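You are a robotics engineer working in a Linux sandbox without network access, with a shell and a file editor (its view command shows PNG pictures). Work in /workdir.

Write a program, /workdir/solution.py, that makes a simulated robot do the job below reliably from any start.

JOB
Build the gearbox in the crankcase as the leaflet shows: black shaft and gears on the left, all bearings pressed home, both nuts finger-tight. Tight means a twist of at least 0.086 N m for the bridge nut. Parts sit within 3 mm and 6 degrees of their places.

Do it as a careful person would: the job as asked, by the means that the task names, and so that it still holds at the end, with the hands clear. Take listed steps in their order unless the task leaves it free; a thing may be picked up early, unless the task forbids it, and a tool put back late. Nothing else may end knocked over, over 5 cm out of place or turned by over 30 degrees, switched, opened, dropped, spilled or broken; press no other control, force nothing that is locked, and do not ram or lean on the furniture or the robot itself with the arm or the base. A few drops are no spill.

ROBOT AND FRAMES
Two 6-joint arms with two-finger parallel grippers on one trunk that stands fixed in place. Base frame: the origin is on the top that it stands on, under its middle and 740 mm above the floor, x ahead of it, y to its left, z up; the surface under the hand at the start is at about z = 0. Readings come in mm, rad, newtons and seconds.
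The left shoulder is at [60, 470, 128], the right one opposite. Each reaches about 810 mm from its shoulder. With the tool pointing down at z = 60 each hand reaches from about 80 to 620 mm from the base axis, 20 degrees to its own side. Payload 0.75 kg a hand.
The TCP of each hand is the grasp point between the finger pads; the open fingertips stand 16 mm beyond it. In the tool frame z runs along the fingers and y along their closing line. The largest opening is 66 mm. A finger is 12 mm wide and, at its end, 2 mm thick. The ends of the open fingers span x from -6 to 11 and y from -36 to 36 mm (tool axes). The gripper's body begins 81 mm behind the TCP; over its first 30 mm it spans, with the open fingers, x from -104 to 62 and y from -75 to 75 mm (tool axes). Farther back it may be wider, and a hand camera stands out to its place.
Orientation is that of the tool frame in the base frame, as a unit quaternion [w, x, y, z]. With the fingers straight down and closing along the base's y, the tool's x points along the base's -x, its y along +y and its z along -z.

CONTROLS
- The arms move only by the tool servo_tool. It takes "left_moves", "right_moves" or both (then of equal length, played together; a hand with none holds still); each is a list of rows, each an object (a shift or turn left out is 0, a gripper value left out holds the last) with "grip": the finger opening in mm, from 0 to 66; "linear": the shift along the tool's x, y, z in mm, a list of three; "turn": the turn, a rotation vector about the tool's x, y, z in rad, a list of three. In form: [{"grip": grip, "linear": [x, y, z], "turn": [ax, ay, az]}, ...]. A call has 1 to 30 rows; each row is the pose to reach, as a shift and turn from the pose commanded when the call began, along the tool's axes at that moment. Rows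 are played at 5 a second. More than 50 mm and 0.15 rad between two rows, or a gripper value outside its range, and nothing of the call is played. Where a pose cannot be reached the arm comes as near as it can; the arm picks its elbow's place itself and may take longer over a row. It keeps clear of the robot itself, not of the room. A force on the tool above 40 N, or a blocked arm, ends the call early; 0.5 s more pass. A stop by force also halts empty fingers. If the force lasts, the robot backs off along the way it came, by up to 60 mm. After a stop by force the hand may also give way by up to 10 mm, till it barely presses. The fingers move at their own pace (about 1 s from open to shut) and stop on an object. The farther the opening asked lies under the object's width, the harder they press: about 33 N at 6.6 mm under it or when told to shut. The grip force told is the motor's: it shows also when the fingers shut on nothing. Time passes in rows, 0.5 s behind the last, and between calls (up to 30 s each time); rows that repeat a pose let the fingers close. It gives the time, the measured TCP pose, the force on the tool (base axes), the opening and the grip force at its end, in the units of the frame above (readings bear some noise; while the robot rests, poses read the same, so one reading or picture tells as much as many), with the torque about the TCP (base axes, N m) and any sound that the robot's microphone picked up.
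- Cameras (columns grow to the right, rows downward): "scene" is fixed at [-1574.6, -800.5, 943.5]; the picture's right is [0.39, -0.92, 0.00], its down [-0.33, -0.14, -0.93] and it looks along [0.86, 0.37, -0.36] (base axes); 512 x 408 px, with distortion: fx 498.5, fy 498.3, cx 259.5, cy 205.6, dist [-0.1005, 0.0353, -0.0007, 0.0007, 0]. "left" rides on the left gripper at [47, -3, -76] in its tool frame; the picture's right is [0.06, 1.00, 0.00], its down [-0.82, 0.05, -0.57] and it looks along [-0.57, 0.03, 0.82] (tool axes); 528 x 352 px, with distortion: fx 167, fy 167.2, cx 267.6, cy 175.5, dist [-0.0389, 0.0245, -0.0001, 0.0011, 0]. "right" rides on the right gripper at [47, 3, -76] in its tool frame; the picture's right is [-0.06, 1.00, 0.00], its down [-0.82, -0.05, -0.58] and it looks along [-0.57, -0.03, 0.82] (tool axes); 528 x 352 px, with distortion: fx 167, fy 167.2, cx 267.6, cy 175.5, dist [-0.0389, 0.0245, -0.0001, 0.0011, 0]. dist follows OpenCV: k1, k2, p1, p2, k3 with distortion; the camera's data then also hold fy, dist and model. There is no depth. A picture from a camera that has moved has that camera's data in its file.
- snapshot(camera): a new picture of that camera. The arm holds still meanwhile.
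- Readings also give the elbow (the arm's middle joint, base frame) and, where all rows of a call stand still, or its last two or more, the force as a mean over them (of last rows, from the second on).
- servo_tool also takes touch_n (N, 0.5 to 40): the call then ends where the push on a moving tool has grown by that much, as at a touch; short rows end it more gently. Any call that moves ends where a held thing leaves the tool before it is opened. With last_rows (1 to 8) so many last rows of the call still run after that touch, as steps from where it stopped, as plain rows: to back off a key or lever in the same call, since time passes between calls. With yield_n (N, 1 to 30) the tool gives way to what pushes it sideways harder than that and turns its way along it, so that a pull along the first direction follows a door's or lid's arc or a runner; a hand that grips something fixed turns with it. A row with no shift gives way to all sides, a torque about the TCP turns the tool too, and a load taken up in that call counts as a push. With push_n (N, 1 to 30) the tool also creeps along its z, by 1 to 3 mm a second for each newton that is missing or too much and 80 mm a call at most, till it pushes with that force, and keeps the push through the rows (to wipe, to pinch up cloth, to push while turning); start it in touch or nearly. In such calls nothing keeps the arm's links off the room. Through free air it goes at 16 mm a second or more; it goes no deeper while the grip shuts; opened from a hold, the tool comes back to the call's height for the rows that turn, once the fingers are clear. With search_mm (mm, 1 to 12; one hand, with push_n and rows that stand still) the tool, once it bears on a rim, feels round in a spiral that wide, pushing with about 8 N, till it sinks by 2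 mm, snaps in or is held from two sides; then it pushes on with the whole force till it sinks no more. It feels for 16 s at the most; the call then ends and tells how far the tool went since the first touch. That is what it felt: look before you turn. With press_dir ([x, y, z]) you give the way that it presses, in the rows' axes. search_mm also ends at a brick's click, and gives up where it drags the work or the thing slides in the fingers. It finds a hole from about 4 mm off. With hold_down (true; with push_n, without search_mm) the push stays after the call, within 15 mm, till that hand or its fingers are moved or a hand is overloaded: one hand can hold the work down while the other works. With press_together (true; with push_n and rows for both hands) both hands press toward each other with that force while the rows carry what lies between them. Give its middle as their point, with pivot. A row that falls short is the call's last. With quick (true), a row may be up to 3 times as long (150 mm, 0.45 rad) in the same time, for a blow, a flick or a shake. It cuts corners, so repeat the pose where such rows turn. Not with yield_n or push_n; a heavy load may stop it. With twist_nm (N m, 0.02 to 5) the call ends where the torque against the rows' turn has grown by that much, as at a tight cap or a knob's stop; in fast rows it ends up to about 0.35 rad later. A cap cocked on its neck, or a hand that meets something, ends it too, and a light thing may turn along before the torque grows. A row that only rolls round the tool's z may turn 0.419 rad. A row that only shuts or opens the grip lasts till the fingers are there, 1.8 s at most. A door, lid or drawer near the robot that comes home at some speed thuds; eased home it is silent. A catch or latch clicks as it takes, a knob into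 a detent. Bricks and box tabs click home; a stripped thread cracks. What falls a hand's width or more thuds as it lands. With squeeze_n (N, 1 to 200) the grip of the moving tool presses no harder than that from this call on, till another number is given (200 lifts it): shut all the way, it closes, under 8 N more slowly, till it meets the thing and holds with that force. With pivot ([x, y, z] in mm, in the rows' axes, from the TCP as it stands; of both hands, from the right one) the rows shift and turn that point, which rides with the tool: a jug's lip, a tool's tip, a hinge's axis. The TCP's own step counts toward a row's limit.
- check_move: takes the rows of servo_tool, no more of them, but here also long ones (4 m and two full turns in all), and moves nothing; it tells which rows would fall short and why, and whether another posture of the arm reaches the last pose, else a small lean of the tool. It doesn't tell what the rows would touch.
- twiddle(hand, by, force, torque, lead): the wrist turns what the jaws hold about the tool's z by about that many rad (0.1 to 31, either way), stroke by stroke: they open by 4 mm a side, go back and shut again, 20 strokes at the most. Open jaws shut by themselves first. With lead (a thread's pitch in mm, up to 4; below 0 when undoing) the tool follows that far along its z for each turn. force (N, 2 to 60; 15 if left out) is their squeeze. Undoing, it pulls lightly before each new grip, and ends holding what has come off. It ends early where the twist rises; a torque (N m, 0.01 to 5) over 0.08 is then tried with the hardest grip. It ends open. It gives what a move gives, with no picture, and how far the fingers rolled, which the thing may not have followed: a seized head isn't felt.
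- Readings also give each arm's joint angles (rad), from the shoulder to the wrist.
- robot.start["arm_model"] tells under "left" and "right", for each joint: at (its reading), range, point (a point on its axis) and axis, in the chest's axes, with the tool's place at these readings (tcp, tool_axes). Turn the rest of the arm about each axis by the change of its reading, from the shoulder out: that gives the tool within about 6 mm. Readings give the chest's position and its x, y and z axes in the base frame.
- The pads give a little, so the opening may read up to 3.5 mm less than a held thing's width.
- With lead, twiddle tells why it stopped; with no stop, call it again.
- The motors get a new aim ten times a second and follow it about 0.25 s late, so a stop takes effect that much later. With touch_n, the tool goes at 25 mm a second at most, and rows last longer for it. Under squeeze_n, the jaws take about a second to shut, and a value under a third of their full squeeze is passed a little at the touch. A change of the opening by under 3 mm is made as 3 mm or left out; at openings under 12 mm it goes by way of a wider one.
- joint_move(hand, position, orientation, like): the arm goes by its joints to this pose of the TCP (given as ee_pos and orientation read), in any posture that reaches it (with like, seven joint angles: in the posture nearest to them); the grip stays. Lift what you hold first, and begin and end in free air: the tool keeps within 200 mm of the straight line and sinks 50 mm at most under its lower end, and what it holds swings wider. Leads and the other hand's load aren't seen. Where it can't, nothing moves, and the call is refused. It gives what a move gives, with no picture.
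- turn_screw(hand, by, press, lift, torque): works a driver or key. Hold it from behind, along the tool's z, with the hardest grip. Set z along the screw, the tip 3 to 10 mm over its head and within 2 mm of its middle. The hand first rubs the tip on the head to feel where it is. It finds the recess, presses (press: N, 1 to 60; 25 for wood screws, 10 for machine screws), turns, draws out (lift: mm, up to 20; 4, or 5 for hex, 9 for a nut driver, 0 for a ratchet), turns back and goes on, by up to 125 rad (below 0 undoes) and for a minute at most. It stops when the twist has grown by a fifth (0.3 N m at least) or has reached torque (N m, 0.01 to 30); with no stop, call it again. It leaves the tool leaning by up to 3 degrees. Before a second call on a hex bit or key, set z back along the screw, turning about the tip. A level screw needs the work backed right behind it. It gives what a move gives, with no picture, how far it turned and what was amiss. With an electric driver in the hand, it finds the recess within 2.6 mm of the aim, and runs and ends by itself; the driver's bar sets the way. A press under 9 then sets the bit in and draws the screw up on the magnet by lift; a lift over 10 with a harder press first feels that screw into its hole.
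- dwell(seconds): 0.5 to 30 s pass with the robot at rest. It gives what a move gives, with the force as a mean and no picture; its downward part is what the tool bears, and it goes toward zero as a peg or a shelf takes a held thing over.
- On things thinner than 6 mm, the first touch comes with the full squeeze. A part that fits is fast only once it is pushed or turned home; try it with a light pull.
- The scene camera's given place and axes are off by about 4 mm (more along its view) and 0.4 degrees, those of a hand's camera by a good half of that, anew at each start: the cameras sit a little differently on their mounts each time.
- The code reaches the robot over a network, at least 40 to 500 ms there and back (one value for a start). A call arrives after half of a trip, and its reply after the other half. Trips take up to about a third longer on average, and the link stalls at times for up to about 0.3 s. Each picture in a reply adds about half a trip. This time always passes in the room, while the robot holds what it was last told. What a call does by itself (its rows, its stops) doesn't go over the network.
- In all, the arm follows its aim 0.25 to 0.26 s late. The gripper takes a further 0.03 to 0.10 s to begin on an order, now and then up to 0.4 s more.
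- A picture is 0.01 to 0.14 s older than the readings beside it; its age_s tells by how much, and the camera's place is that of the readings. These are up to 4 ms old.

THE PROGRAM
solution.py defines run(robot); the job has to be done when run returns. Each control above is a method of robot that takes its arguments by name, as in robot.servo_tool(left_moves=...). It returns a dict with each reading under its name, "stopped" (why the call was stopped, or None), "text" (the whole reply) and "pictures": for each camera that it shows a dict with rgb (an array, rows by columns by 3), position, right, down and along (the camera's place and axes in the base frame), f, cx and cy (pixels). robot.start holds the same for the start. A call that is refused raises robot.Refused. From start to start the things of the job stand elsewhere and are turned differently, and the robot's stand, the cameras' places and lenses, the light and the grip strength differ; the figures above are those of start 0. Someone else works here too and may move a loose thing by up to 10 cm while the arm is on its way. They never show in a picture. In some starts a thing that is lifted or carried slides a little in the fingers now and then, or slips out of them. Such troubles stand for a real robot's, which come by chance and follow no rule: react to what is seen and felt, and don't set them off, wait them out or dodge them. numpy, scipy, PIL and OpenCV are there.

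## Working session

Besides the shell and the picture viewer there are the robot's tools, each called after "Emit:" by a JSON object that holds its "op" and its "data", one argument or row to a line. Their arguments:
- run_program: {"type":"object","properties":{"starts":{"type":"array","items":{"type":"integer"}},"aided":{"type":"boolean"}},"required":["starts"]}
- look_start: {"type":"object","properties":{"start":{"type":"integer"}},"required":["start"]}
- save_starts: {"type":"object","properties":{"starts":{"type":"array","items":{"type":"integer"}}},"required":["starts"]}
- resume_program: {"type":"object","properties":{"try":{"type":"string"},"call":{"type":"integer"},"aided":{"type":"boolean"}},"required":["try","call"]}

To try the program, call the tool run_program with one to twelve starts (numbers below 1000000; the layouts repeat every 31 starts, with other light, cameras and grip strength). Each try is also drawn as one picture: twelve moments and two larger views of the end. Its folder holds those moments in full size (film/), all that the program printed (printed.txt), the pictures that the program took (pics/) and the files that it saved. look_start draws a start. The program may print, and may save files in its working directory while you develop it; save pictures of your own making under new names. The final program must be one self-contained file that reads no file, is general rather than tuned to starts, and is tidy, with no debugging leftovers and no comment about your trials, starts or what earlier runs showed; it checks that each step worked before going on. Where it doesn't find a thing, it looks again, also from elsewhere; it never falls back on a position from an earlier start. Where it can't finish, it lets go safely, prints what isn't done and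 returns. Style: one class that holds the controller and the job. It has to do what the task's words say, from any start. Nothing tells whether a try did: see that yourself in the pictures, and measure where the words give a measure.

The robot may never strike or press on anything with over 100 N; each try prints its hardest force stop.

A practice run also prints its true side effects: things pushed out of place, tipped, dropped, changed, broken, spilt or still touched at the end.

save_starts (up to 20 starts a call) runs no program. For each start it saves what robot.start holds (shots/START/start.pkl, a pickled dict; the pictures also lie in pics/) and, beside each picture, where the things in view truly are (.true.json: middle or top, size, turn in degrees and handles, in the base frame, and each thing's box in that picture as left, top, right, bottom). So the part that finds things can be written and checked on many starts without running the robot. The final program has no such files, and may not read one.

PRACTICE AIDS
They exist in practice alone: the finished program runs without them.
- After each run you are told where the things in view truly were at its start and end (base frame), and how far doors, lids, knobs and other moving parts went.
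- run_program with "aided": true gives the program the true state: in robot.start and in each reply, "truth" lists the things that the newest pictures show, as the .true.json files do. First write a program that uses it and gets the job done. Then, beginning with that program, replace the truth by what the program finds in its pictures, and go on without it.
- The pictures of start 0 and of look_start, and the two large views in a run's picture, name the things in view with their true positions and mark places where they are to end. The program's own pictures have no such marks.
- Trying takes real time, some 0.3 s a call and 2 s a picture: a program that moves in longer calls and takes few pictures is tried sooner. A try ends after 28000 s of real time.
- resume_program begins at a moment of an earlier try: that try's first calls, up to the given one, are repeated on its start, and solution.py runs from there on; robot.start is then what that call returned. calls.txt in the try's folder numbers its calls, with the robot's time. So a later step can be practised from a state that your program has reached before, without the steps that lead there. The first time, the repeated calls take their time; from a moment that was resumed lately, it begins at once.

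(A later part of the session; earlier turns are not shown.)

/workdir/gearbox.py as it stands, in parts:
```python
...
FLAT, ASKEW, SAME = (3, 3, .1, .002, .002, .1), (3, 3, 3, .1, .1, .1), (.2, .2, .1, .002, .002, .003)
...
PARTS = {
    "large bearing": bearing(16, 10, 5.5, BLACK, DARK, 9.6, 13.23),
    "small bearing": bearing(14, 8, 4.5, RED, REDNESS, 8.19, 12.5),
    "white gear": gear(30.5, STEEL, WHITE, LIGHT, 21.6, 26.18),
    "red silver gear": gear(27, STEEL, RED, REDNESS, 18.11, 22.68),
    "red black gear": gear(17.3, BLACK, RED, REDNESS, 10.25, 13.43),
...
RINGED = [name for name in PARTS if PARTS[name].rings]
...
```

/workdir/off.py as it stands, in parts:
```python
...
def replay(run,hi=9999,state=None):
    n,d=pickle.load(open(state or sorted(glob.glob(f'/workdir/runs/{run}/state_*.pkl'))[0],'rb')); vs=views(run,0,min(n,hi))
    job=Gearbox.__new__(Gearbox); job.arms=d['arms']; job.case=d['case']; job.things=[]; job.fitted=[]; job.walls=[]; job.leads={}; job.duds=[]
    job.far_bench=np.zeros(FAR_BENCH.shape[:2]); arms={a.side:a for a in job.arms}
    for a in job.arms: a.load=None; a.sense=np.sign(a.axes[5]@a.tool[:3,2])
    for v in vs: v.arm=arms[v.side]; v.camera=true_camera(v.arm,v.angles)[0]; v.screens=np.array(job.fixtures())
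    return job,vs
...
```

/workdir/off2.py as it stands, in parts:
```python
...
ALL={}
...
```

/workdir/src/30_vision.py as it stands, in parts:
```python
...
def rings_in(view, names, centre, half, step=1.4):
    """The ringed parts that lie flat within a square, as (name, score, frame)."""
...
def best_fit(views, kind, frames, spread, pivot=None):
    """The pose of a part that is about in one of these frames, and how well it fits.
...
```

```bash
cd /workdir; cat src/10* src/22*; cat off.py
```

```text
"""Builds the gearbox of the leaflet with two soft arms and their hand cameras.

The arms first calibrate themselves on the crankcase's bolt holes and on the parts that lie on the
bench. Each part is then found, picked up, measured in the fingers, brought to its place and checked.
Lengths are in mm; a pose is a 4 x 4 matrix in the base frame.
"""
from itertools import islice, product
from types import SimpleNamespace as Record

import cv2
import numpy as np
from scipy import ndimage
from scipy.spatial import ConvexHull
from scipy.spatial.transform import Rotation

X, Y, Z = np.eye(3)
DOWN = np.diag([-1.0, 1.0, -1.0])

# The robot.
JOINTS = [0, 1, 3, 4, 5, 6]
DEAD_BAND = np.array([2.2, 11.0, 5.5, 1.0, 1.3, 1.3]) / 1000
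STILL = np.array([.5, .7, .7, 1.3, 1.3, 3.0]) / 1000
REVERSAL = .003
STIFFNESS = np.array([43, 265, 227, 78, 37, 10.4]) * 1000
CALIBRATION_SPREAD = np.array([6, 6, 4, .008, .008] + [.05] * 6 + [2.5] * 3 + [.005] * 3)
CONTACT, BEARING, LAG = 8.0, 5.0, 2.0
WRIST, REACH = 200.0, 575.0
TIP, PAD_X = 16.0, 3.0
OPEN, SHUT = 66.0, 2.0
FINGER = np.array([(x, y, z) for z, xs, ys in ((16, (-3, 9), (0, 2.5)), (0, (-9, 13), (1.5, 8)),
                                               (-47, (-27, 27), (7, 26)), (-75, (-21, 21), (7, 26)))
                   for x in xs for y in ys], float)
BODY = np.array([(x, y, -92, 19) for x in (-19, 4) for y in (-60, -40, -20, 0, 20, 40, 60)]
                + [(-60, 0, -118, 27), (-91, 0, -118, 27), (52, 0, -84, 15)]
                + [(0, 0, z, 44) for z in (-135, -168, -200)], float)
MARGIN, HOVER = 18.0, 35.0
PROBES = [(0, 0), (0, 0), (1, 0), (-1, 0), (0, 1), (0, -1), (2, 0), (-2, 0),
          (1.2, 1.2), (-1.2, -1.2), (1.2, -1.2), (-1.2, 1.2)]
ROUTE_HEIGHTS = (75, 150, 190)
LEANS = (.1, .3, .5, .7, .85, 1.0, 1.15, 1.3, 1.45, 1.6, 1.9, 2.5, -.15, -.35, -.8, -1.3, -1.6, -1.9)
SIDE_LEAN = .95
TWISTS = [.09 * count * way for count in range(1, 7) for way in (1, -1)]
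SPLINES = np.array([12.5, 11, 9.8, 8.6])
ATTEMPTS = 12
MAP_STEP, VOXEL = 2.0, 2.5

# Stands of the left hand for the survey, at the crankcase and over the bench: x, y, yaw, lean and roll.
CASE_STANDS = [(20, 50, -.4, .1, 0), (40, 30, -1.6, 0, -.15), (-10, 20, .5, .25, .1), (10, 0, 1.6, 0, .15),
               (50, 70, -.9, .35, -.1), (0, 40, 2.4, .1, -.1)]
BENCH_STANDS = [(200, 130, -2.9, .1, 0), (190, 260, -2.6, .1, .1), (290, 280, -.9, -.1, 0), (390, 260, .5, .1, -.1),
                (420, 330, -.4, .2, .1), (400, 420, 1.5, 0, -.1), (440, 520, .2, .15, 0), (320, 440, 2.4, .15, .1),
                (250, 590, 2.3, .1, 0), (300, 400, -1.7, .1, -.1), (220, 310, 2.8, .1, 0),
                (130, 270, 2.9, .1, 0), (120, 170, -2.3, .1, -.1)]

# How far a part may be from where it is thought to be: shifts and turns.
FLAT, ASKEW, SAME = (3, 3, .1, .002, .002, .1), (3, 3, 3, .1, .1, .1), (.2, .2, .1, .002, .002, .003)
IN_HAND, SHAFT_IN_HAND = (.5, .25, .5, .01, .05, .01), (.5, .25, .5, .01, .013, .01)
ON_AXIS, ANYHOW = (.3, .3, 2, .02, .02, .1), (5, 5, 5, .4, .4, .4)

# The crankcase in its own frame: the origin is on the bench, midway between the two seats.
BOLT_HOLES = np.array([[-57.44, 82.94], [-59.05, -10.28], [-45.32, -98.83], [45.74, -98.47], [64.94, -12.23],
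                       [148.95, -2.72], [134.92, 80.09], [81.12, 96.39], [26.31, 103.8]])
CASE_WALL = np.array([(-59, 80), (-59, -75), (-48, -97), (-30, -104), (32, -104), (50, -96), (60, -75), (60, -14),
                      (100, -23), (130, -17), (150, -2), (160, 32), (150, 60), (135, 80), (135, 109), (80, 109),
                      (81, 80), (66, 72), (50, 95), (26, 104), (-30, 104), (-48, 96)])
CASE_AHEAD = 280.0
RIM_Z, FLOOR_Z, PLATE_Z = 45.4, 30.0, 22.0
CASE_SLABS = [(0, 0, PLATE_Z, 2, 132, 224), (0, 0, FLOOR_Z, 20, 80, 168),
              (107, 88, FLOOR_Z, 2, 55, 42), (70, 30, FLOOR_Z, 2, 30, 80)]
SEAT_X, SEAT_Y, SEAT_Z = .25, 20.58, 38.5
CRANK, CRANK_HOLE = (107, 30, SEAT_Z), 15.0
STUD_Y, STUD_Z, PILLAR_Z = 82.3, 124.0, 100.0
BOARD_HOLE, BOARD_FOOT = 35.0, 7.5
PITCH, TORQUE, STROKE = 1.25, .13, 5.0

# The far side of the bench, where the leaflet stands and leans back.
FAR_BENCH = np.stack(np.meshgrid(np.arange(440, 720, 10), np.arange(-715, 720, 10), [0.0], indexing="ij"), -1)[:, :, 0]
LEAFLET_LEAN = .38

# Colours against the bench: log brightness, log red over green, log blue over green.
HOLE, SHADE = (-.7, .03, .03), (-.1, 0, 0)
STEEL, WHITE, BLACK = (.3, .12, .13), (.6, .12, .13), (-.7, .1, .1)
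RED, YELLOW, BLUE = (-.1, .8, .1), (.25, .3, -.62), (0, -.22, .52)
STEEL_TEETH, BLACK_TEETH = (-.12, .07, .06), (-.55, .05, .05)
BENCH_TINT, DARK_TINT = [((-.6, -.06, -.06), (.4, .06, .06))], [((-9, -9, .03), (-.3, 9, 9))]
STEEL_TINT, WOOD_TINT = [((-.5, .05, -.02), (9, .4, .4))], [((-.4, .25, -9), (9, 9, -.08))]
PALE_TINT, BRASS_TINT = [((-.6, .06, -9), (9, 9, 9))], [((-.8, .05, -9), (9, 9, .03))]
BLACK_TINT, ANY_TINT = [((-9, -9, -9), (-.45, 9, 9)), ((-9, 0, .04), (-.25, 9, 9))], [(-9, 9)]
COLOUR_WEIGHT, EDGE_AXES = np.float32([1, 2, 2]), np.float32([(.33, .33, .33), (3, -3, 0), (0, -3, 3)]).T
HUE_AXES = EDGE_AXES * np.float32([.1, 1.5, 1.5])
REDNESS, YELLOWNESS, BLUENESS = (1, -1, 0), (.5, .5, -1), (-1, 0, 1)
LIGHT, DARK = (.33, .33, .33), (-.33, -.33, -.33)




def loop(corners, step):
    """Points at even steps round an anticlockwise polygon, and their outward normals."""
    corners = np.r_[corners, corners[:1]]
    along = np.r_[0, np.cumsum(np.linalg.norm(np.diff(corners, axis=0), axis=1))]
    marks = np.linspace(0, along[-1], int(along[-1] / step), endpoint=False) + step / 2
    before, after = (np.array([np.interp(marks + lead, along, axis) for axis in corners.T]).T for lead in (-.2, .2))
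    return np.c_[(before + after) / 2, np.cross(unit(after - before), Z)]


def bridge_face():
    centres = np.outer((SEAT_Y, -SEAT_Y, STUD_Y, -STUD_Y), X)
    rims = np.vstack([centre + circle(48) * radius for centre, radius in zip(centres, (20.7, 20.7, 11, 11))])
    holes = [centre + circle(48) * radius for centre, radius in zip(centres, (14, 14, 4.1, 4.1))]
    return np.vstack([loop(rims[ConvexHull(rims[:, :2]).vertices], 5)] + [loop(hole[::-1], 2.5) for hole in holes])


def sprocket_face():
    angles = np.arange(260) * 2 * np.pi / 260
    return loop(circle(260) * (30 - 7.3 * np.abs(np.sin(6.5 * angles)))[:, None] - 4 * Z, 2.3)


def kind_of(profile, width, depth, count=1, length=0.0, bands=None, rings=(), tint=ANY_TINT, bore=0.0, face=None,
            wall=0.0, pad=PAD_X, sure=.9, proof=.42, glossy=False):
    """profile: (radius, depth under the top) at the end of each section; length draws it out sideways.
    width, depth and pad: where the fingertips grip it. bands: the top face's colours out to each radius.
    rings: the colour axis and radii of its clearest bands. tint: the ranges of its colours.
    face: a plate's outline, and wall: its thickness. sure: the score from which a silhouette is taken for it.
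    proof: the share of its outline that has to show in its place. glossy: only its hue outlines it on the bench."""
    return Record(profile=profile, radius=max(profile)[0], height=profile[-1][1], width=width, depth=depth,
                  count=count, length=length, bands=bands, rings=rings, tint=tint, bore=bore, face=face, wall=wall,
                  pad=pad, sure=sure, proof=proof, glossy=glossy)


def bearing(radius, height, depth, seal, axis, inner, outer):
    return kind_of([(radius, height)], 2 * radius, depth, 2, rings=[(axis, inner, outer)],
                   bands=[(5.8, HOLE), (inner, STEEL), (outer, seal), (radius, STEEL)])


def gear(radius, body, paint, axis, inner, outer):
    bands = [(8.6, HOLE), (inner, body), (outer, paint), (radius, BLACK_TEETH if body == BLACK else STEEL_TEETH)]
    rings = [(axis, inner, outer)] + [(axis, 8.6, outer)] * (paint == WHITE)
    return kind_of([(radius, 12)], 2 * radius, 8, bands=bands, rings=rings)


PARTS = {
    "large bearing": bearing(16, 10, 5.5, BLACK, DARK, 9.6, 13.23),
    "small bearing": bearing(14, 8, 4.5, RED, REDNESS, 8.19, 12.5),
    "white gear": gear(30.5, STEEL, WHITE, LIGHT, 21.6, 26.18),
    "red silver gear": gear(27, STEEL, RED, REDNESS, 18.11, 22.68),
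    "red black gear": gear(17.3, BLACK, RED, REDNESS, 10.25, 13.43),
    "yellow silver gear": gear(24.5, STEEL, YELLOW, YELLOWNESS, 15.56, 19.78),
    "yellow black gear": gear(20, BLACK, YELLOW, YELLOWNESS, 10.89, 15.75),
    "blue silver gear": gear(21.7, STEEL, BLUE, BLUENESS, 13.08, 17.04),
    "blue black gear": gear(22.5, BLACK, BLUE, BLUENESS, 13.32, 18.45),
    "spacer": kind_of([(11.3, .6), (12, 7.4), (11.3, 8)], 24, 5, 2, bore=8.7, tint=BRASS_TINT, sure=.84),
    "sprocket": kind_of([(10, 4), (29.8, 12)], 59, 9, face=sprocket_face(), wall=6, tint=BRASS_TINT, pad=1),
    "nut": kind_of([(6.3, .7), (6.8, 8.2), (8.3, 10)], 13.5, 5, 2, bore=3.8, tint=DARK_TINT, pad=0, sure=1),
    "bridge": kind_of([(20.5, 10)], 41, 7, length=145, tint=STEEL_TINT, face=bridge_face()),
    "board": kind_of([(22, 16)], 44, 0, length=84, tint=WOOD_TINT, wall=16,
                     face=loop(np.array([(60, 22, 0), (-60, 22, 0), (-60, -22, 0), (60, -22, 0)]), 4)),
    "main shaft": kind_of([(4.7, .9), (5.9, 15), (7.4, 16), (8.3, 60), (12.7, 71.3), (10.5, 74.5), (5.8, 83)], 17, 38,
                          tint=BLACK_TINT, sure=1, proof=.6),
    "output shaft": kind_of([(3.8, 2), (5.8, 28.7), (7.5, 29.8), (8.45, 85.5), (10.5, 88.5), (6, 97)], 17, 46,
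                            tint=PALE_TINT, glossy=True),
}
RINGED = [name for name in PARTS if PARTS[name].rings]
SHAPED = ["board", "bridge", "sprocket", "main shaft", "output shaft", "spacer", "nut"]


def step_of(name, y, top, mouth, over=0.0, floor=None, depth=None, release=.5, slack=LAG, mesh=-9.0, stuck=5.0,
            askew=.3, leans=(0, .15, .3, .45), upright=4, relay=7, probe=(1.3, 1.3)):
    """y and top: the part's place in the crankcase. mouth: the height at which its foot meets what takes it.
    over: what it has to be carried over. floor: what the fingertips stay over. depth: how deep they grip it.
    release and slack: how far over its place it is let go. mesh: from this height down, teeth may stop it.
    leans: the tool's; upright and relay: the costs of leaning and of setting it down on the way.
    probe: the steps, across and along the fingers' closing line, by which its place is felt for."""
    kind = PARTS[name]
    return Record(name=name, place=pose((SEAT_X, y, top), turn(Z * np.pi / 2)), entry=mouth + kind.height - top,
                  rise=max(mouth + 6, over) + kind.height + 12 - top, floor=floor, depth=depth or kind.depth,
                  slant=False, release=release, slack=slack, stuck=stuck, askew=askew, begun=False, probe=probe,
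                  mesh=mesh, leans=leans, upright=upright, relay=relay)


def leaflet_steps():
    """The steps of the leaflet, in its order."""
    ends = {-SEAT_Y: 128.5, SEAT_Y: 114.5}
    gears = [("white gear", -SEAT_Y, 55)] + [(f"{colour} {body} gear", y, top)
                                             for colour, top in (("red", 67), ("yellow", 79), ("blue", 91))
                                             for body, y in (("silver", -SEAT_Y), ("black", SEAT_Y))]
    pressed = {"depth": 3.7, "leans": (0, .1, .2, .3), "upright": 30, "probe": (.65, .65)}
    tall = {"leans": (0, .15, .3, .45, .6, .75, .9, 1.0), "upright": 1, "relay": 20, "probe": (2.6, 1.6)}
    return ([step_of("large bearing", y, 40, SEAT_Z, floor=SEAT_Z, slack=1.3, stuck=3.8, askew=.11, **pressed)
             for y in ends]
            + [step_of(name, y, ends[y], 40, 50, slack=3.5, **tall)
               for name, y in zip(("output shaft", "main shaft"), ends)]
            + [step_of(name, y, top, 99.5, ends[y], mesh=14) for name, y, top in gears]
            + [step_of("spacer", y, 99, 99.5, ends[y]) for y in ends]
            + [step_of("bridge", 0, 110, STUD_Z, max(ends.values()))]
            + [step_of("small bearing", y, 112, ends[y], floor=110, slack=4, stuck=7.5, **pressed) for y in ends]
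            + [step_of("nut", y, 120, STUD_Z, release=8.5, slack=2.5, stuck=11, leans=(0,)) for y in (-STUD_Y, STUD_Y)]
            + [step_of("sprocket", -SEAT_Y, 124, ends[-SEAT_Y], leans=(0,), probe=(.8, .8))])
"""offline replay of survey views -> list of things, compared with the truth.  off.py [starts...]"""
import sys,time,os
os.environ.setdefault('OMP_NUM_THREADS','1'); os.environ.setdefault('OPENBLAS_NUM_THREADS','1')
from vw import *
cv2.setNumThreads(1)
TN={'large bearing':'large bearing','small bearing':'small bearing','spacer':'brass spacer','white gear':'white ringed silver gear','sprocket':'front sprocket','nut':'bridge nut','bridge':'bearing bridge','main shaft':'main shaft','output shaft':'output shaft','board':'shaft board'}
for c in('red','yellow','blue'):
    for b in('silver','black'): TN[f'{c} {b} gear']=f'{c} ringed {b} gear'
RUN={s:'045_start%d'%s for s in(2,3,10,14,5,0,4,7)}; RUN.update({s:'047_start%d'%s for s in(1,6,8,9,11,12,13,15,16,17,18,19)})
HI={2:84,3:86,10:82,14:86,5:84,0:86,4:82,7:84}
def replay(run,hi=9999,state=None):
    n,d=pickle.load(open(state or sorted(glob.glob(f'/workdir/runs/{run}/state_*.pkl'))[0],'rb')); vs=views(run,0,min(n,hi))
    job=Gearbox.__new__(Gearbox); job.arms=d['arms']; job.case=d['case']; job.things=[]; job.fitted=[]; job.walls=[]; job.leads={}; job.duds=[]
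    job.far_bench=np.zeros(FAR_BENCH.shape[:2]); arms={a.side:a for a in job.arms}
    for a in job.arms: a.load=None; a.sense=np.sign(a.axes[5]@a.tool[:3,2])
    for v in vs: v.arm=arms[v.side]; v.camera=true_camera(v.arm,v.angles)[0]; v.screens=np.array(job.fixtures())
    return job,vs
def truths(vs):
    T=[]
    for v in vs:
        for t in v.truth or []:
            if not any(u['name']==t['name'] and np.linalg.norm(np.subtract(u['centre'],t['centre']))<8 for u in T): T.append(t)
    return T
def fdesc(name,f): return '%-14s %s tilt %3.0f yaw %4.0f'%(name,middle(PARTS[name],f).round(0),np.degrees(np.arccos(min(1,f[2,2]))),np.degrees(np.arctan2(f[1,2],f[0,2]) if lies(f) else heading(f)))
def align(job,T):
    P=[(middle(PARTS[t.name],t.frame)[:2]@(1,1j),complex(*u['centre'][:2])) for t in job.things for u in T if PARTS[t.name].rings and u['name']==TN[t.name]]
    P=np.array([p for p in P if abs(p[0]-p[1])<25]); a,b=np.polyfit(P[:,1],P[:,0],1)
    for u in T: z=complex(*u['centre'][:2])*a+b; u['at']=np.array([z.real,z.imag,u['centre'][2]])
def err(name,f,T): return min([np.linalg.norm(middle(PARTS[name],f)-u['at']) for u in T if u['name']==TN[name]]+[999])
def stock(job,vs):
    f=f'/workdir/v/rings{job.case[0,3]:.3f}.pkl'
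    if os.path.exists(f): job.things=pickle.load(open(f,'rb'))
    else:
        for v in vs: job.list_rings(v,RINGED)
        pickle.dump(job.things,open(f,'wb'))
    job.take_stock(vs)
def one(s):
    job,vs=replay(RUN[s],HI.get(s,9999)); t0=time.process_time(); DEBUG.clear(); stock(job,vs); T=truths(vs); align(job,T)
    out=['== start %d cpu %.0f case %s missing %s'%(s,time.process_time()-t0,job.case[:2,3].round(),[(k,[u['at'].round().tolist() for u in T if u['name']==TN[k]]) for k in PARTS if job.missing(k)])]
    out+=['   OFF %.1f '%err(t.name,t.frame,T)+fdesc(t.name,t.frame) for t in job.things if 3.5<err(t.name,t.frame,T)<(39 if t.name in('nut','small bearing','board') else 9999)]
    sc=lambda k,good:max([sh+x/2 for n,x,sh,f in DEBUG if n==k and (min([np.linalg.norm(middle(PARTS[k],f)-middle(PARTS[k],t.frame)) for t in job.loose(k)]+[99])<8)==good]+[0])
    o=[u['at'] for u in T if u['name']=='output shaft']; out[0]+=' board->shaft %s'%[carry(invert(b.frame),o[0]).round()[:2] for b in job.loose('board')]
    out[0]+='\n   '+' '.join('%s %.2f/%.2f'%(k[:4],sc(k,True),sc(k,False)) for k in SHAPED)
    pickle.dump((job,T,list(DEBUG)),open(f'/workdir/v/stock{s}.pkl','wb')); return '\n'.join(out)
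if __name__=='__main__':
    from multiprocessing import Pool
    with Pool(2) as p:
        for o in p.imap(one,[int(a) for a in sys.argv[1:]] or range(20)): print(o,flush=True)
```

```bash
cd /workdir; cat src/30*
```

```text
def camera_of(picture):
    return pose(picture["position"], square([picture["right"], picture["down"], picture["along"]]))


def distort(lens, points):
    k1, k2, p1, p2, k3 = lens.distortion
    x, y = points[..., 0], points[..., 1]
    r = x * x + y * y
    gain = 1 + r * (k1 + r * (k2 + r * k3))
    return np.stack([x * gain + 2 * p1 * x * y + p2 * (r + 2 * x * x),
                     y * gain + p1 * (r + 2 * y * y) + 2 * p2 * x * y], -1)


def project(view, points):
    local = carry(invert(view.camera), points)
    flat = np.clip(local[..., :2] / np.maximum(local[..., 2:], 1e-3), -2.5, 2.5)
    return distort(view.lens, flat) * view.lens.focal + view.lens.centre


def sample(view, image, points, outside=0.0):
    pixels = project(view, points).astype(np.float32)
    return cv2.remap(image, pixels[..., 0], pixels[..., 1], cv2.INTER_CUBIC, borderValue=(outside,) * 3)


def in_sight(view, points):
    """Whether these points fall in the picture and clear of the fingers."""
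    pixels = np.rint(project(view, points)).astype(int)
    rows, columns = view.clear.shape
    return view.clear[pixels[..., 1].clip(0, rows - 1), pixels[..., 0].clip(0, columns - 1)]


def unscreened(view, points):
    """Whether none of the gearbox's parts stands between these points and the camera."""
    sights = points[:, None] + unit(view.camera[:3, 3] - points)[:, None] * np.arange(4, 110, 5)[:, None]
    centres = sights.mean(0)
    near = gaps_from(centres, view.screens).min(1) < np.linalg.norm(sights - centres, axis=2).max()
    return (gaps_from(sights, view.screens[near]) > 0).all((0, 2))


def rays_to(view, points):
    return unit(carry(invert(view.camera), points))


def on_plane(camera, rays, frame):
    """Where the camera's rays meet the frame's xy plane, in that frame."""
    local = invert(frame) @ camera
    rays = rays @ local[:3, :3].T
    return local[:3, 3] - rays * (local[2, 3] / rays[..., 2:])


def radii(half, step):
    return np.linalg.norm(grid((0, 0, 0), half, step), axis=2)


def correlate(image, kernel):
    return cv2.filter2D(image, -1, kernel.astype(np.float32), borderType=cv2.BORDER_CONSTANT)


def summit(before, here, after):
    """How far from the middle one of three values the parabola through them peaks."""
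    return (after - before) / np.maximum(4 * here - 2 * before - 2 * after, 1e-6)


def peaks(score, points, floor, apart):
    """The score's local maxima over the floor, best first, as (score, point) to a fraction of a cell."""
    found = []
    is_peak = (score == ndimage.maximum_filter(score, apart)) & (score > floor)
    for i, j in np.argwhere(is_peak[1:-1, 1:-1]) + 1:
        point = points[i, j].copy()
        for di, dj in ((1, 0), (0, 1)):
            step = points[i + di, j + dj] - points[i, j]
            point += step * summit(score[i - di, j - dj], score[i, j], score[i + di, j + dj])
        found.append((float(score[i, j]), point))
    return sorted(found, key=lambda entry: -entry[0])


def channel(view, axis):
    return view.rgb @ np.float32(axis)


def log_colours(rgb):
    logs = np.log(rgb + 20)
    return np.dstack([logs.mean(2), logs[..., 0] - logs[..., 1], logs[..., 2] - logs[..., 1]])


def against_bench(rgb):
    """The picture's colours less those of the green bench around each pixel."""
    colours = log_colours(rgb)
    smooth = cv2.GaussianBlur(colours, (0, 0), 1.5)
    green = (smooth[..., 0] > 4.1) & (smooth[..., 1:].sum(2) < -.15) & (smooth[..., 1:] < (.05, 0)).all(2)
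    typical = np.median(colours[green], 0) if green.sum() > 300 else np.float32([4.9, -.14, -.15])
    bench = (np.abs(smooth - typical) < (.5, .06, .06)).all(2).astype(np.float32)[..., None]
    weight = cv2.GaussianBlur(bench, (0, 0), 20)[..., None]
    return colours - (cv2.GaussianBlur(colours * bench, (0, 0), 20) + .02 * typical) / (weight + .02)


def likeness(colours, pattern, window):
    """At each cell: the cosine between the colours under the window and the pattern, and their ratio."""
    colours, pattern = colours * COLOUR_WEIGHT, pattern * COLOUR_WEIGHT * window[..., None]
    common = sum(correlate(np.ascontiguousarray(colours[..., k]), pattern[..., k]) for k in range(3))
    power = np.maximum(correlate((colours ** 2).sum(2), window), 1e-3)
    own = (pattern ** 2).sum()
    return common / np.sqrt(power * own), common / own


def tinted(colours, tint):
    return np.float32(np.any([((colours > low) & (colours < high)).all(2) for low, high in tint], 0))


def seen_from_above(view, points):
    return in_sight(view, points) & (unit(points - view.camera[:3, 3])[..., 2] < -.6)


def rings_in(view, names, centre, half, step=1.4):
    """The ringed parts that lie flat within a square, as (name, score, frame)."""
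    points = grid(np.add(centre, 9 * Z), half + 36, step)
    colours, usable = sample(view, view.colours, points), seen_from_above(view, points)
    found = []
    for name in names:
        kind = PARTS[name]
        distance = radii(kind.radius + 2, step)
        pattern = np.full(distance.shape + (3,), SHADE, np.float32)
        for radius, colour in kind.bands[::-1]:
            pattern[distance < radius] = colour
        window = distance < kind.radius + 2
        score, strength = likeness(colours, cv2.GaussianBlur(pattern, (0, 0), 1.1 / step), window)
        whole = correlate(usable.astype(np.float32), window / window.sum()) > .9
        for value, point in peaks(score * whole * (strength > .5), points, .76, 9):
            top = pose(np.add(centre, Z * kind.height))
            point = carry(top, on_plane(view.camera, rays_to(view, point), top))
            found.append((name, value, resting(kind, np.r_[point[:2], centre[2]])))
    kept = []
    for name, value, frame in sorted(found, key=lambda entry: -entry[1] - .002 * PARTS[entry[0]].radius):
        if all(np.linalg.norm(frame[:2, 3] - other[:2, 3]) > .8 * (PARTS[name].radius + PARTS[rival].radius)
               for rival, _, other in kept):
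            kept.append((name, value, frame))
    return kept


def merit(view, points):
    """How well a view shows these points."""
    sight = points - view.camera[:3, 3]
    distance = np.linalg.norm(sight, axis=-1)
    return in_sight(view, points) * np.maximum(-sight[..., 2] / distance - .5, 0) * (250 / distance) ** 2


def fuse(views, tint, points):
    """The share of the views in which these points have that tint; NaN where fewer than two show them."""
    total, weight, count = np.zeros((3,) + points.shape[:-1], np.float32)
    for view in views:
        near = np.ix_(*map(np.unique, np.nonzero(np.abs(points - view.camera[:3, 3]).max(2) < 380)))
        if points[near].size:
            worth = merit(view, points[near])
            total[near] += worth * sample(view, tinted(view.colours, tint), points[near])
            weight[near] += worth
            count[near] += worth > 0
    return np.where(count > 1, total / (weight + 1e-9), np.nan)


def cross_section(kind, frame, points):
    """The points' distances from a part; under zero within it."""
    if not kind.length:
        return gaps_to(points, solids_of(kind, frame))
    sides = ConvexHull(carry(frame, kind.face[:, :3])[:, :2]).equations
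    return (points[..., :2] @ sides[:, :2].T + sides[:, 2]).max(-1)


def shapes_in(views, kind, tilt, points):
    """Where on a grid a part that rests at that tilt fills a patch of its tint, as (score, frame)."""
    yaws = np.arange(0, 3.1 if kind.length else 6.2 if tilt else .1, np.pi / 24)
    stances = [resting(kind, 0 * Z, yaw, tilt) for yaw in yaws]
    rise, size = 2 * middle(kind, stances[0])[2], np.hypot(kind.length / 2 + kind.radius, kind.height / 2) + 8
    levels = np.linspace(0, rise, 1 + 2 * max(1, int(rise / 14)))[1::2]
    tint = STEEL_TINT if kind.glossy and tilt else kind.tint
    slices, found = np.array([fuse(views, tint, points + Z * level) for level in levels]), []
    surely, maybe = np.nan_to_num(slices), np.nan_to_num(slices, nan=1)
    for stance in stances:
        cuts = cross_section(kind, stance, np.array([grid(Z * level, size, MAP_STEP) for level in levels]))
        inside, around = (cuts < 0) & (radii(size, MAP_STEP) >= (0 if tilt else kind.bore)), (cuts > 2.5) & (cuts < 7)
        score = sum(map(correlate, surely, inside / inside.sum())) - sum(map(correlate, maybe, around / around.sum()))
        if score.max() > .4:
            found += [(value, shifted(stance, point)) for value, point in peaks(score, points, .4, 13)]
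    return found


def brightening(pairs, points):
    """How much brighter these points are in the later view of each pair than in the earlier one, from -1 to 1."""
    total, weight = np.zeros((2,) + points.shape[:-1], np.float32)
    for before, after in pairs:
        old, new = (np.log(sample(view, channel(view, LIGHT), points).clip(0) + 20) for view in (before, after))
        worth = merit(after, points) * in_sight(before, points)
        total += worth * np.clip((new - old - np.median((new - old)[worth > 0])) / .2, -1, 1)
        weight += worth
    return total / (weight + 1e-6)


def streaks_in(image, kind, points):
    """Where on a grid a shaft lies that shows as a gleam between its shadows, as (score, point, yaw)."""
    found = []
    for yaw in np.arange(72) * np.pi / 36:
        stance = resting(kind, 0 * Z, yaw, np.pi / 2)
        cuts = cross_section(kind, stance, grid(middle(kind, stance), kind.height / 2 + 10, MAP_STEP))
        inside, around = cuts < -2, (cuts > 0) & (cuts < 5)
        score = correlate(image, inside / inside.sum() - around / around.sum())
        found += [(value, point, yaw) for value, point in peaks(score, points, .3, 13)]
    return sorted(found, key=lambda entry: -entry[0])


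def distinct(kind, shapes):
    """The shapes, best first, without those that are much like a better one."""
    kept = []
    for score, frame in sorted(shapes, key=lambda shape: -shape[0]):
        if all(np.linalg.norm(middle(kind, frame) - middle(kind, other)) > 10 + kind.height / 4
               or frame[:3, 2] @ other[:3, 2] < .5 for other in kept):
            kept.append(frame)
            yield score, frame


def edges(view, image, points, normals, span):
    """For each point: how far along its normal the image rises most steeply, and how steeply."""
    steps = np.arange(-span, span + .1, .25)
    values = sample(view, image, points[:, None] + normals[:, None] * steps[:, None])
    slopes = ndimage.gaussian_filter1d(values, 1.3, axis=1, order=1, mode="nearest") * 4
    rows, best = np.arange(len(points)), slopes[:, 1:-1].argmax(1) + 1
    before, here, after = slopes[rows, best - 1], slopes[rows, best], slopes[rows, best + 1]
    offsets = steps[best] + .25 * summit(before, here, after)
    sound = (here >= before) & (here >= after) & in_sight(view, points)
    return np.where(sound, offsets, 0), np.where(sound, here, 0)


def ring_rays(view, ring, frame, span=1.75, count=32):
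    """Rays to the middle line of a coloured ring that lies about in the frame's xy plane."""
    axis, inner, outer = ring
    image, spokes = channel(view, axis), circle(count) @ frame[:3, :3].T
    inside, rise = edges(view, image, frame[:3, 3] + spokes * inner, spokes, span)
    outside, fall = edges(view, image, frame[:3, 3] + spokes * outer, -spokes, span)
    contrast = np.minimum(rise, fall)
    good = (contrast > max(3, .35 * np.percentile(contrast, 80))) & (np.abs(inside + outside) < 1.5)
    middle = (inner + inside + outer - outside) / 2
    return rays_to(view, frame[:3, 3] + spokes * middle[:, None])[good]


def robust(errors, scale):
    return 1 / np.sqrt(1 + (errors / scale) ** 2)


def plane_slopes(camera, points, normals, up=Z):
    """How points seen on a plane move along their normals when the camera shifts and turns."""
    sight = points - camera[:3, 3]
    along = normals - up * ((normals * sight).sum(1) / (sight @ up))[:, None]
    return np.c_[along, np.cross(sight, along)]


def fit_ring(view, ring, frame, restraint, spans=(2.5, 1.5, 1.5)):
    """The pose of a ring near the frame, and the share of it that shows there."""
    radius, start, change = (ring[1] + ring[2]) / 2, frame, np.zeros(6)
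    for span in spans:
        rays = ring_rays(view, ring, frame, span)
        if len(rays) < 12:
            return frame, 0.0
        for _ in range(4):
            seen = on_plane(view.camera, rays, frame)
            errors = np.linalg.norm(seen, axis=1) - radius
            along = plane_slopes(invert(frame) @ view.camera, seen, unit(seen))[:, :3]
            weights = robust(errors, .4) / .2
            slopes = np.r_[np.c_[along, np.cross(seen, along)] * weights[:, None], restraint]
            change += np.linalg.lstsq(slopes, np.r_[errors * weights, -restraint @ change], rcond=None)[0]
            frame = start @ pose(change[:3], turn(change[3:]))
    return frame, (np.abs(errors) < .45).sum() / 26


def meets(kind, eye, points):
    """Whether the lines of sight from the eye through these points meet a turned part (all in its frame)."""
    rays, hit = points - eye, np.zeros(points.shape[:-1], bool)
    nearest = -(rays[..., :2] @ eye[:2]) / (rays[..., :2] ** 2).sum(-1)
    for radius, top, bottom in sections(kind):
        ends = np.sort([(-depth - eye[2]) / (rays[..., 2] + 1e-9) for depth in (top, bottom)], 0)
        hit |= np.linalg.norm(eye[:2] + rays[..., :2] * np.clip(nearest, *ends)[..., None], axis=-1) < radius
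    return hit


def turned_outline(kind, eye):
    """Points on a turned part's outline as the eye sees it, and their outward normals (all in its frame)."""
    marks, bearing = [], np.arctan2(eye[1], eye[0])
    for radius, top, bottom in sections(kind):
        opened = np.arccos(min(1, radius / np.hypot(*eye[:2])))
        for side in (turn(Z * (bearing + opened))[:, 0], turn(Z * (bearing - opened))[:, 0]):
            marks += [np.r_[side * radius - Z * depth, side] for depth in np.arange(top + 1.5, bottom - 1, 2.5)]
        spokes = circle(int(3 * radius))
        for depth, way in ((top, Z), (bottom, -Z)):
            rim = spokes * radius - Z * depth
            across = unit(np.cross(np.cross(Z, spokes), rim - eye))
            marks += list(np.c_[rim, across * np.sign((across * (spokes + way)).sum(1))[:, None]])
    marks = np.array(marks)
    near, far = (meets(kind, eye, marks[:, :3] + beside * marks[:, 3:]) for beside in (.3, 2))
    return marks[~near & ~far]


def bore_outline(kind, eye):
    """The same for what shows through its bore."""
    spokes, depths = np.tile(circle(24), (2, 1)), np.repeat([.4, kind.height - .4], 24)
    rim = spokes * kind.bore - Z * depths[:, None]
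    rays = rim - .3 * spokes - eye
    other_end = eye + rays * ((depths - kind.height - eye[2]) / rays[:, 2])[:, None]
    return np.c_[rim, unit(np.cross(np.cross(Z, spokes), rays))][np.linalg.norm(other_end[:, :2], axis=1) < kind.bore]


def plate_outline(kind, eye):
    """The same for a plate: the foot of the walls that face the eye, and the top of the others."""
    normals = kind.face[:, 3:]
    points = kind.face[:, :3] - Z * kind.wall * (((eye - kind.face[:, :3]) * normals).sum(1) > 0)[:, None]
    return np.c_[points, unit(np.cross(np.cross(normals, Z), points - eye))]


def outline(view, kind, frame):
    eye = carry(invert(frame), view.camera[:3, 3])
    marks = turned_outline(kind, eye) if kind.face is None else plate_outline(kind, eye)
    if kind.bore:
        marks = np.r_[marks, bore_outline(kind, eye)]
    return carry(frame, marks[:, :3]), marks[:, 3:] @ frame[:3, :3].T


def shown_face(view, kind, frame):
    """The pose of that face of a ringed part which the view shows, if it shows one well."""
    facing = unit(view.camera[:3, 3] - middle(kind, frame)) @ frame[:3, 2]
    return frame @ pose(-Z * kind.height * (facing < 0)) if kind.rings and abs(facing) > .3 else None


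def colour_edges(view, points, normals, span, axes):
    """For each point: how far along its normal the colour changes most, and how much."""
    steps = np.arange(-span - .5, span + .6, .25)
    line = points[:, None] + normals[:, None] * steps[:, None]
    rgb = sample(view, view.rgb, line).clip(0) + 20
    colours = rgb @ axes / rgb.mean((1, 2), keepdims=True)
    slopes = np.linalg.norm(ndimage.gaussian_filter1d(colours, 2, axis=1, order=1, mode="nearest"), axis=2) * 4
    best = (slopes * (1 - .3 * (steps / span) ** 2)).argmax(1).clip(1, len(steps) - 2)
    before, here, after = (slopes[np.arange(len(points)), best + k] for k in (-1, 0, 1))
    offsets = steps[best] + np.clip(.25 * summit(before, here, after), -.3, .3)
    return offsets, here * (np.abs(offsets) < span)


def outline_edges(view, kind, frame, span):
    """A row for each point of a part's outline that shows: how it moves with the part, the offset and the strength
    of the picture's edge there, and whether the part's tint lies within."""
    grain = max(1, np.linalg.norm(middle(kind, frame) - view.camera[:3, 3]) / 130)
    face = shown_face(view, kind, frame)
    if face is None:
        points, normals = outline(view, kind, frame)
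        axes = HUE_AXES if kind.glossy and lowest(kind, frame) < 20 and lies(frame) else EDGE_AXES
        offsets, strength = colour_edges(view, points, normals * grain, span, axes)
    else:
        (axis, inner, outer), spokes = kind.rings[0], circle(32) @ face[:3, :3].T
        points, spokes = face[:3, 3] + np.r_[spokes * inner, spokes * outer], np.r_[spokes, -spokes]
        normals = unit(np.cross(np.cross(face[:3, 2], spokes), points - view.camera[:3, 3]))
        normals *= np.sign((normals * spokes).sum(1))[:, None]
        offsets, strength = edges(view, channel(view, axis) / view.rgb.mean(), points, normals * grain, span)
    filled = tinted(sample(view, view.colours, (points - 2 * normals)[None]), kind.tint)[0]
    shown = in_sight(view, points) & unscreened(view, points)
    points, normals = carry(invert(frame), points), normals @ frame[:3, :3] / grain
    return np.c_[normals, np.cross(points, normals), offsets, strength, filled][shown]


def fit_outline(views, kind, frame, restraint):
    """The pose near the frame at which a part's outline lies on the pictures' edges, and the share that does."""
    start, change = frame, np.zeros(6)
    for span in (4, 2.5, 1.5, 1.5) if len(views) == 1 else (6, 4, 2.5, 1.5, 1.5):
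        rows = np.vstack([outline_edges(view, kind, frame, span) for view in views])
        if len(rows) < 12:
            return frame, 0.0
        slopes, (offsets, strength, filled), step = rows[:, :6], rows[:, 6:].T, np.zeros(6)
        for _ in range(5):
            misses = offsets - slopes @ step
            weights = np.clip(strength / .08 - .2, 0, 1) * robust(misses, span / 4) ** 2
            step += np.linalg.lstsq(np.r_[slopes * weights[:, None], restraint],
                                    np.r_[misses * weights, -restraint @ (change + step)], rcond=None)[0]
        change += step
        frame = start @ pose(change[:3], turn(change[3:]))
    good, normals = (np.abs(misses) < .6) & (strength > .06), slopes[:, :3]
    some, whole = (part.T @ part + .2 * np.eye(3) for part in (normals[good], normals))
    weakest_way = np.linalg.eigvals(np.linalg.solve(whole, some)).real.min()
    return frame, (good.mean() + weakest_way) / 2 * min(1, .3 + filled.mean())


def restraint_of(frame, spread, pivot):
    """What a shift and turn in the frame cost, the spread being along and about the pivot's axes."""
    local = invert(pivot) @ frame
    rows = np.kron(np.eye(2), local[:3, :3])
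    rows[:3, 3:] = np.cross(local[:3, 3], local[:3, :3].T).T
    return rows / np.array(spread)[:, None]


def best_fit(views, kind, frames, spread, pivot=None):
    """The pose of a part that is about in one of these frames, and how well it fits.

    Poses far beyond the spread, or from frames after the first, have to fit clearly better."""
    if kind is PARTS["sprocket"]:
        frames = [frame @ pose(axes=turn(Z * quarter * np.pi / 26)) for frame in frames for quarter in (0, 1, -1, 2)]
    fits = []
    for index, (frame, slack) in enumerate([(frames[0], 1)] + [(frame, 5) for frame in frames]):
        restraint = restraint_of(frame, spread, pose(frame[:3, 3]) if pivot is None else pivot) / slack
        if kind.rings and len(views) == 1 and unit(carry(invert(frame), views[0].camera[:3, 3]))[2] > .45:
            rings = [fit_ring(views[0], ring, frame, restraint) for ring in kind.rings]
            fitted, share = max(rings, key=lambda fit: fit[1])
        else:
            fitted, share = fit_outline(views, kind, frame, restraint)
        fits.append((share - .1 * min(index, 2), fitted, share))
    return max(fits, key=lambda fit: fit[0])[1:]


def measure(view, kind, frames, spread, pivot=None):
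    """That pose, if it fits well enough, else None."""
    fitted, share = best_fit([view], kind, frames, spread, pivot)
    return fitted if share > .42 else None


def agreement(views, kind, frame, spread):
    """A part's pose, put right in the clearest of the views, and how well two of them bear it out."""
    clearest = sorted(views, key=lambda view: -merit(view, middle(kind, frame)))[:4]
    fitted, _ = best_fit(clearest, kind, [frame], spread)
    return fitted, sum(sorted(best_fit([view], kind, [fitted], SAME)[1] for view in clearest)[-2:]) / 2


def telling_image(view, kind):
    """The picture in the colour of a part's ring, or its colours and where they are the part's; NaN on the fingers."""
    if kind.rings:
        image = channel(view, kind.rings[0][0]) / view.rgb.mean()
    else:
        image = np.dstack([view.colours * COLOUR_WEIGHT, tinted(view.colours, kind.tint)])
    image = cv2.GaussianBlur(image, (0, 0), .8)
    image[~view.clear] = np.nan
    return image


def prominence(view, image, kind, frame, shifts):
    """How clearly a part's ring or outline stands out in that image, for each shift of its frame."""
    if kind.rings:
        face, (_, inner, outer) = shown_face(view, kind, frame), kind.rings[0]
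        if face is None:
            return np.zeros(len(shifts))
        ring, *beside = (sample(view, image, shifts[:, None] + carry(face, circle(16) * radius))
                         for radius in ((inner + outer) / 2, inner - 2, outer + 2))
        return np.nan_to_num(np.clip((ring - np.maximum(*beside)) / .2, -.3, 1)).mean(1)
    points, normals = (marks[np.linspace(0, len(marks) - 1, 24, dtype=int)] for marks in outline(view, kind, frame))
    inside, outside = (sample(view, image, shifts[:, None] + points + normals * step) for step in (-1.8, 2.5))
    contrast = np.minimum(np.linalg.norm((inside - outside)[..., :3], axis=2) / .3, 1)
    return np.nan_to_num(contrast * inside[..., 3] * (1 - outside[..., 3] / 2)).mean(1)


def strays_in(views, kind, point, half, solids, posts):
    """Where within half of a point a part shows that has come to rest on the solids or on a post, as (score, frame)."""
    size = half + np.hypot(kind.radius + kind.length / 2, kind.height / 2)
    cells = grid(point * (1, 1, 0), size, VOXEL)[:, :, None] + Z * np.arange(-10, 165, VOXEL)[:, None]
    within = (np.abs(cells - point)[..., :2].max(-1) < half) & (cells[..., 2] > 0) & (cells[..., 2] < 140)
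    bulky = solids[(solids[:, 15] > 9) | (solids[:, 14] < 6) | (solids[:, 12] > 0)]
    gaps = np.array([gaps_to(layer, np.r_[bulky, [solid(pose(), 3000, 100)]]) for layer in cells])
    on_post = np.linalg.norm(cells[..., None, :2] - posts[:, :2], axis=-1).min(-1) < VOXEL
    images, found = [telling_image(view, kind) for view in views], []
    for stance in stances(kind):
        free = within.copy()
        for *offset, size in np.unique(np.rint(carry_balls(stance, balls_of(kind)) / (VOXEL, VOXEL, VOXEL, 1)), axis=0):
            free &= np.roll(gaps > size - 1.3, -np.array(offset, int), (0, 1, 2))
        places = cells[free & (on_post | ~np.roll(free, 1, 2))]
        tiles = (places[:, :2] - cells[0, 0, 0, :2]) // 90 @ (1, 100)
        for tile in (places[tiles == number] for number in np.unique(tiles)):
            centre = tile.mean(0)
            scores = [prominence(view, image, kind, shifted(stance, centre), tile - centre)
                      for view, image in zip(views, images)]
            score = np.sort(scores, 0)[-3:].mean(0)
            found.append((score.max(), shifted(stance, tile[score.argmax()])))
    return found


def dark_dots(view, centre, half, floor=.78):
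    """Bolt holes: dark dots on a light ground, on the level of the centre."""
    points, distance = grid(centre, half + 7, .6), radii(6, .6)
    grey = sample(view, channel(view, LIGHT), points)
    window = distance < 6
    dot = cv2.GaussianBlur((distance > 2.6).astype(np.float32), (0, 0), 1.2)
    dot = (dot - dot[window].mean()) * window
    mean = correlate(grey, window / window.sum())
    spread = np.sqrt(np.maximum(correlate(grey * grey, window) - mean ** 2 * window.sum(), 1))
    common = correlate(grey, dot)
    score = common / spread / np.linalg.norm(dot) * (common / (dot ** 2).sum() > .3 * mean + 10)
    inside = (np.abs(points - centre).max(2) < half + .7) & in_sight(view, points)
    return [point for _, point in peaks(score * inside, points, floor, 13)]


def refine_camera(view, rays, points, spread):
    """The camera's pose that puts the rays on the points, within spread of its present one; the misses."""
    change, level = np.zeros(6), pose(Z * points[0, 2])
    for _ in range(8):
        camera = nudged(view.camera, change)
        seen = carry(level, on_plane(camera, rays, level))
        misses = np.linalg.norm(seen - points, axis=1)
        weights = np.tile(robust(misses, max(.4, 2 * np.median(misses))) / .2, 2)
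        slopes = np.vstack([plane_slopes(camera, seen, np.tile(axis, (len(seen), 1))) for axis in (X, Y)])
        errors = (points - seen)[:, :2].T.ravel()
        change += np.linalg.lstsq(np.r_[slopes * weights[:, None], np.diag(1 / np.array(spread))],
                                  np.r_[errors * weights, -change / spread], rcond=None)[0]
    return nudged(view.camera, change), misses


def match_bolt_holes(view, centre, half):
    """Finds the crankcase's pattern of holes unaided: its rough frame and {hole number: ray}, or None."""
    dots = np.array(dark_dots(view, np.r_[centre[:2], RIM_Z], half)[:40]).reshape(-1, 3)
    seen, model = dots[:, :2] @ (1, 1j), BOLT_HOLES @ (1, 1j)
    guesses = []
    for a, b in zip(*np.triu_indices(len(model), 1)):
        scales = (seen[None] - seen[:, None]) / (model[b] - model[a])
        for i, j in np.argwhere((np.abs(np.log(np.abs(scales) + 1e-9)) < .25) & (np.abs(np.angle(scales)) < .8)):
            gaps = np.abs((model - model[a])[:, None] * scales[i, j] + seen[i] - seen)
            guesses.append((np.exp(-(gaps.min(1) / 9) ** 2).sum(), gaps))
    for _, gaps in sorted(guesses, key=lambda guess: -guess[0])[:8]:
        holes = np.flatnonzero(gaps.min(1) < 14)
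        if len(holes) < 5:
            continue
        matches = gaps.argmin(1)[holes]
        scale, origin = np.polyfit(model[holes], seen[matches], 1)
        case = pose((origin.real, origin.imag, 0), turn(Z * np.angle(scale)))
        rays = rays_to(view, dots[matches])
        _, misses = refine_camera(view, rays, bolt_holes(case)[holes], [40] * 3 + [.15] * 3)
        if (misses < .8).sum() >= 5:
            return case, {hole: ray for hole, ray, miss in zip(holes, rays, misses) if miss < .8}
    return None


def bolt_holes(case):
    return carry(case, np.c_[BOLT_HOLES, np.full(len(BOLT_HOLES), RIM_Z)])


def track_bolt_holes(view, case, reach):
    """{hole number: ray} for the holes that show within reach of where they should."""
    rays = {}
    for number, hole in enumerate(bolt_holes(case)):
        sight = hole - view.camera[:3, 3]
        if unit(sight)[2] < -.5 and np.linalg.norm(sight) < 380 and in_sight(view, hole):
            dots = dark_dots(view, hole, reach)
            if dots:
                rays[number] = rays_to(view, dots[0])
    return rays


def clear_of(view, bodies):
    """Which pixels are well clear of the picture's border and of these convex bodies, given by their corners."""
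    mask = np.ones(view.rgb.shape[:2], np.uint8)
    for corners in bodies:
        cv2.fillConvexPoly(mask, np.rint(cv2.convexHull(project(view, corners).astype(np.float32))).astype(np.int32), 0)
    mask[[0, -1]] = mask[:, [0, -1]] = 0
    return cv2.erode(mask, np.ones((5, 5), np.uint8)) > 0


def clear_of_fingers(view):
    both = carry(view.camera @ invert(true_mount(view.arm)), fingers(view.width))
    return clear_of(view, [finger[first:first + 8] for finger in both for first in (0, 4, 8)])


class Failure(Exception):
    """A step that did not work, and how many of its attempts that uses up."""

    def __init__(self, text, weight=1):
        super().__init__(text)
        self.weight = weight
```

```bash
cd /workdir; cat > t_r.py <<'EOF'
"""ring listing: sightings per listed thing"""
from off2 import *
def one(s):
    job,vs=replay(*ALL[s]); cnt={}; sc={}
    for v in vs:
        for name, val, guess in rings_in(v, RINGED, v.camera[:3, 3] * (1, 1, 0), min(300, 1.2 * v.camera[2, 3])):
            fitted,share=best_fit([v],PARTS[name],[guess],FLAT)
            key=None
            for k in cnt:
                if k[0]==name and np.hypot(k[1]-fitted[0,3],k[2]-fitted[1,3])<25: key=k
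            key=key or (name,round(fitted[0,3]),round(fitted[1,3]))
            cnt.setdefault(key,[]).append((round(val,2),round(share,2)))
    out='== %d\n'%s
    for name in RINGED:
        L=sorted([(k,c) for k,c in cnt.items() if k[0]==name and any(sh>.42 for _,sh in c)],key=lambda e:-sum(sh>.42 for _,sh in e[1]))
        for i,(k,c) in enumerate(L):
            n=sum(sh>.42 for _,sh in c)
            if i>=PARTS[name].count or n<3 or len(L)>PARTS[name].count: out+='   %s %s n=%d %s\n'%('SURPLUS' if i>=PARTS[name].count else 'ok     ',k,n,[x for x in c if x[1]>.42][:6])
    return out
if __name__=='__main__':
    from multiprocessing import Pool
    with Pool(2) as p:
        for o in p.imap(one,[int(a) for a in sys.argv[1:]] or sorted(ALL)): print(o,end='',flush=True)
EOF
time timeout 560 python3 t_r.py 135 15 11 42 73 104 46 77 139 2>&1 | tail -80
```

```text
== 135
   ok      ('small bearing', 320, 204) n=1 [(0.93, np.float64(1.04))]
   ok      ('blue silver gear', 60, -336) n=1 [(0.81, np.float64(0.92))]
== 15
   ok      ('blue silver gear', 17, -192) n=1 [(0.81, np.float64(1.04))]
== 11
   ok      ('small bearing', 320, 204) n=1 [(0.94, np.float64(0.96))]
   ok      ('blue silver gear', 61, -336) n=1 [(0.8, np.float64(0.81))]
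multiprocessing.pool.RemoteTraceback: 
"""
Traceback (most recent call last):
  File "/workdir/t_r.py", line 4, in one
    job,vs=replay(*ALL[s]); cnt={}; sc={}
                   ~~~^^^
KeyError: 42
"""

The above exception was the direct cause of the following exception:

Traceback (most recent call last):
  File "/workdir/t_r.py", line 23, in <module>
    for o in p.imap(one,[int(a) for a in sys.argv[1:]] or sorted(ALL)): print(o,end='',flush=True)
             ~~~~~~^^^^^^^^^^^^^^^^^^^^^^^^^^^^^^^^^^^^^^^^^^^^^^^^^^^
KeyError: 42
real	1m5.798s
user	2m5.397s
sys	0m2.558s
```

```bash
cd /workdir; grep -n -A32 EXPLORED runs/060_start135/log.txt | cut -c1-150; sed -n 1,60p runs/060_start135/log.txt | cut -c1-200 | grep -n -i white
```

```text
1:89 t=222 EXPLORED cpu 62 case [273.8 -46.    0. ] missing ['bridge']
2-     red black gear [226.1 126.6   6. ] tilt 0 yaw -0
3-     large bearing [315.8  98.6   5. ] tilt 0 yaw -0
4-     yellow silver gear [148.9 -60.    6. ] tilt 0 yaw -0
5-     red silver gear [ 298.8 -223.8    6. ] tilt 0 yaw -0
6-     large bearing [235.1 219.1   5. ] tilt 0 yaw -0
7-     blue black gear [133.4 130.1   6. ] tilt 0 yaw -0
8-     small bearing [364.1 329.3   4. ] tilt 0 yaw -0
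9-     small bearing [319. 204.   4.] tilt 0 yaw 0
10-     yellow black gear [200.8 365.3   6. ] tilt 0 yaw 0
11-     white gear [ 260.5 -322.6    6. ] tilt 0 yaw -0
12-     white gear [ 505.5 -433.     6. ] tilt 0 yaw 0
13-     blue silver gear [  61.4 -336.5    6. ] tilt 0 yaw -0
14-     board [392.6 138.7   8. ] tilt 0 yaw 90
15-     sprocket [ 304.  -506.4    6. ] tilt 0 yaw 2
16-     main shaft [392.8 174.7  49. ] tilt 0 yaw 0
17-     output shaft [392.6 104.9  56. ] tilt 0 yaw -0
18-     spacer [193.9 300.6   4. ] tilt 0 yaw 0
19-     spacer [410.6 252.6   4. ] tilt 0 yaw -0
20-     nut [ 367.4 -397.     5. ] tilt 0 yaw -0
21-     nut [ 359.2 -435.8    5. ] tilt 0 yaw 0
22-89 STATE ('clear_fallen', 'output shaft', -21) t=222
23-89 t=222 BEGIN clear_fallen output shaft -21
24-89 t=222 OK clear_fallen output shaft -21 cpu 0 
25-89 STATE ('clear_fallen', 'main shaft', 21) t=222
26-89 t=222 BEGIN clear_fallen main shaft 21
27-89 t=222 OK clear_fallen main shaft 21 cpu 0 
28-89 t=222   scan bridge 2
29-91 t=248   look_at [ 512.2 -398.2    0. ] right
30-93 t=253   look_at [ 512.2 -398.2    0. ] right
31-96 t=262   look_at [ 512.2 -398.2    0. ] right
32-99 t=273   look_at [ 469.9 -210.1    0. ] right
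33-101 t=278   look_at [ 469.9 -210.1    0. ] right
11:     white gear [ 260.5 -322.6    6. ] tilt 0 yaw -0
12:     white gear [ 505.5 -433.     6. ] tilt 0 yaw 0
```

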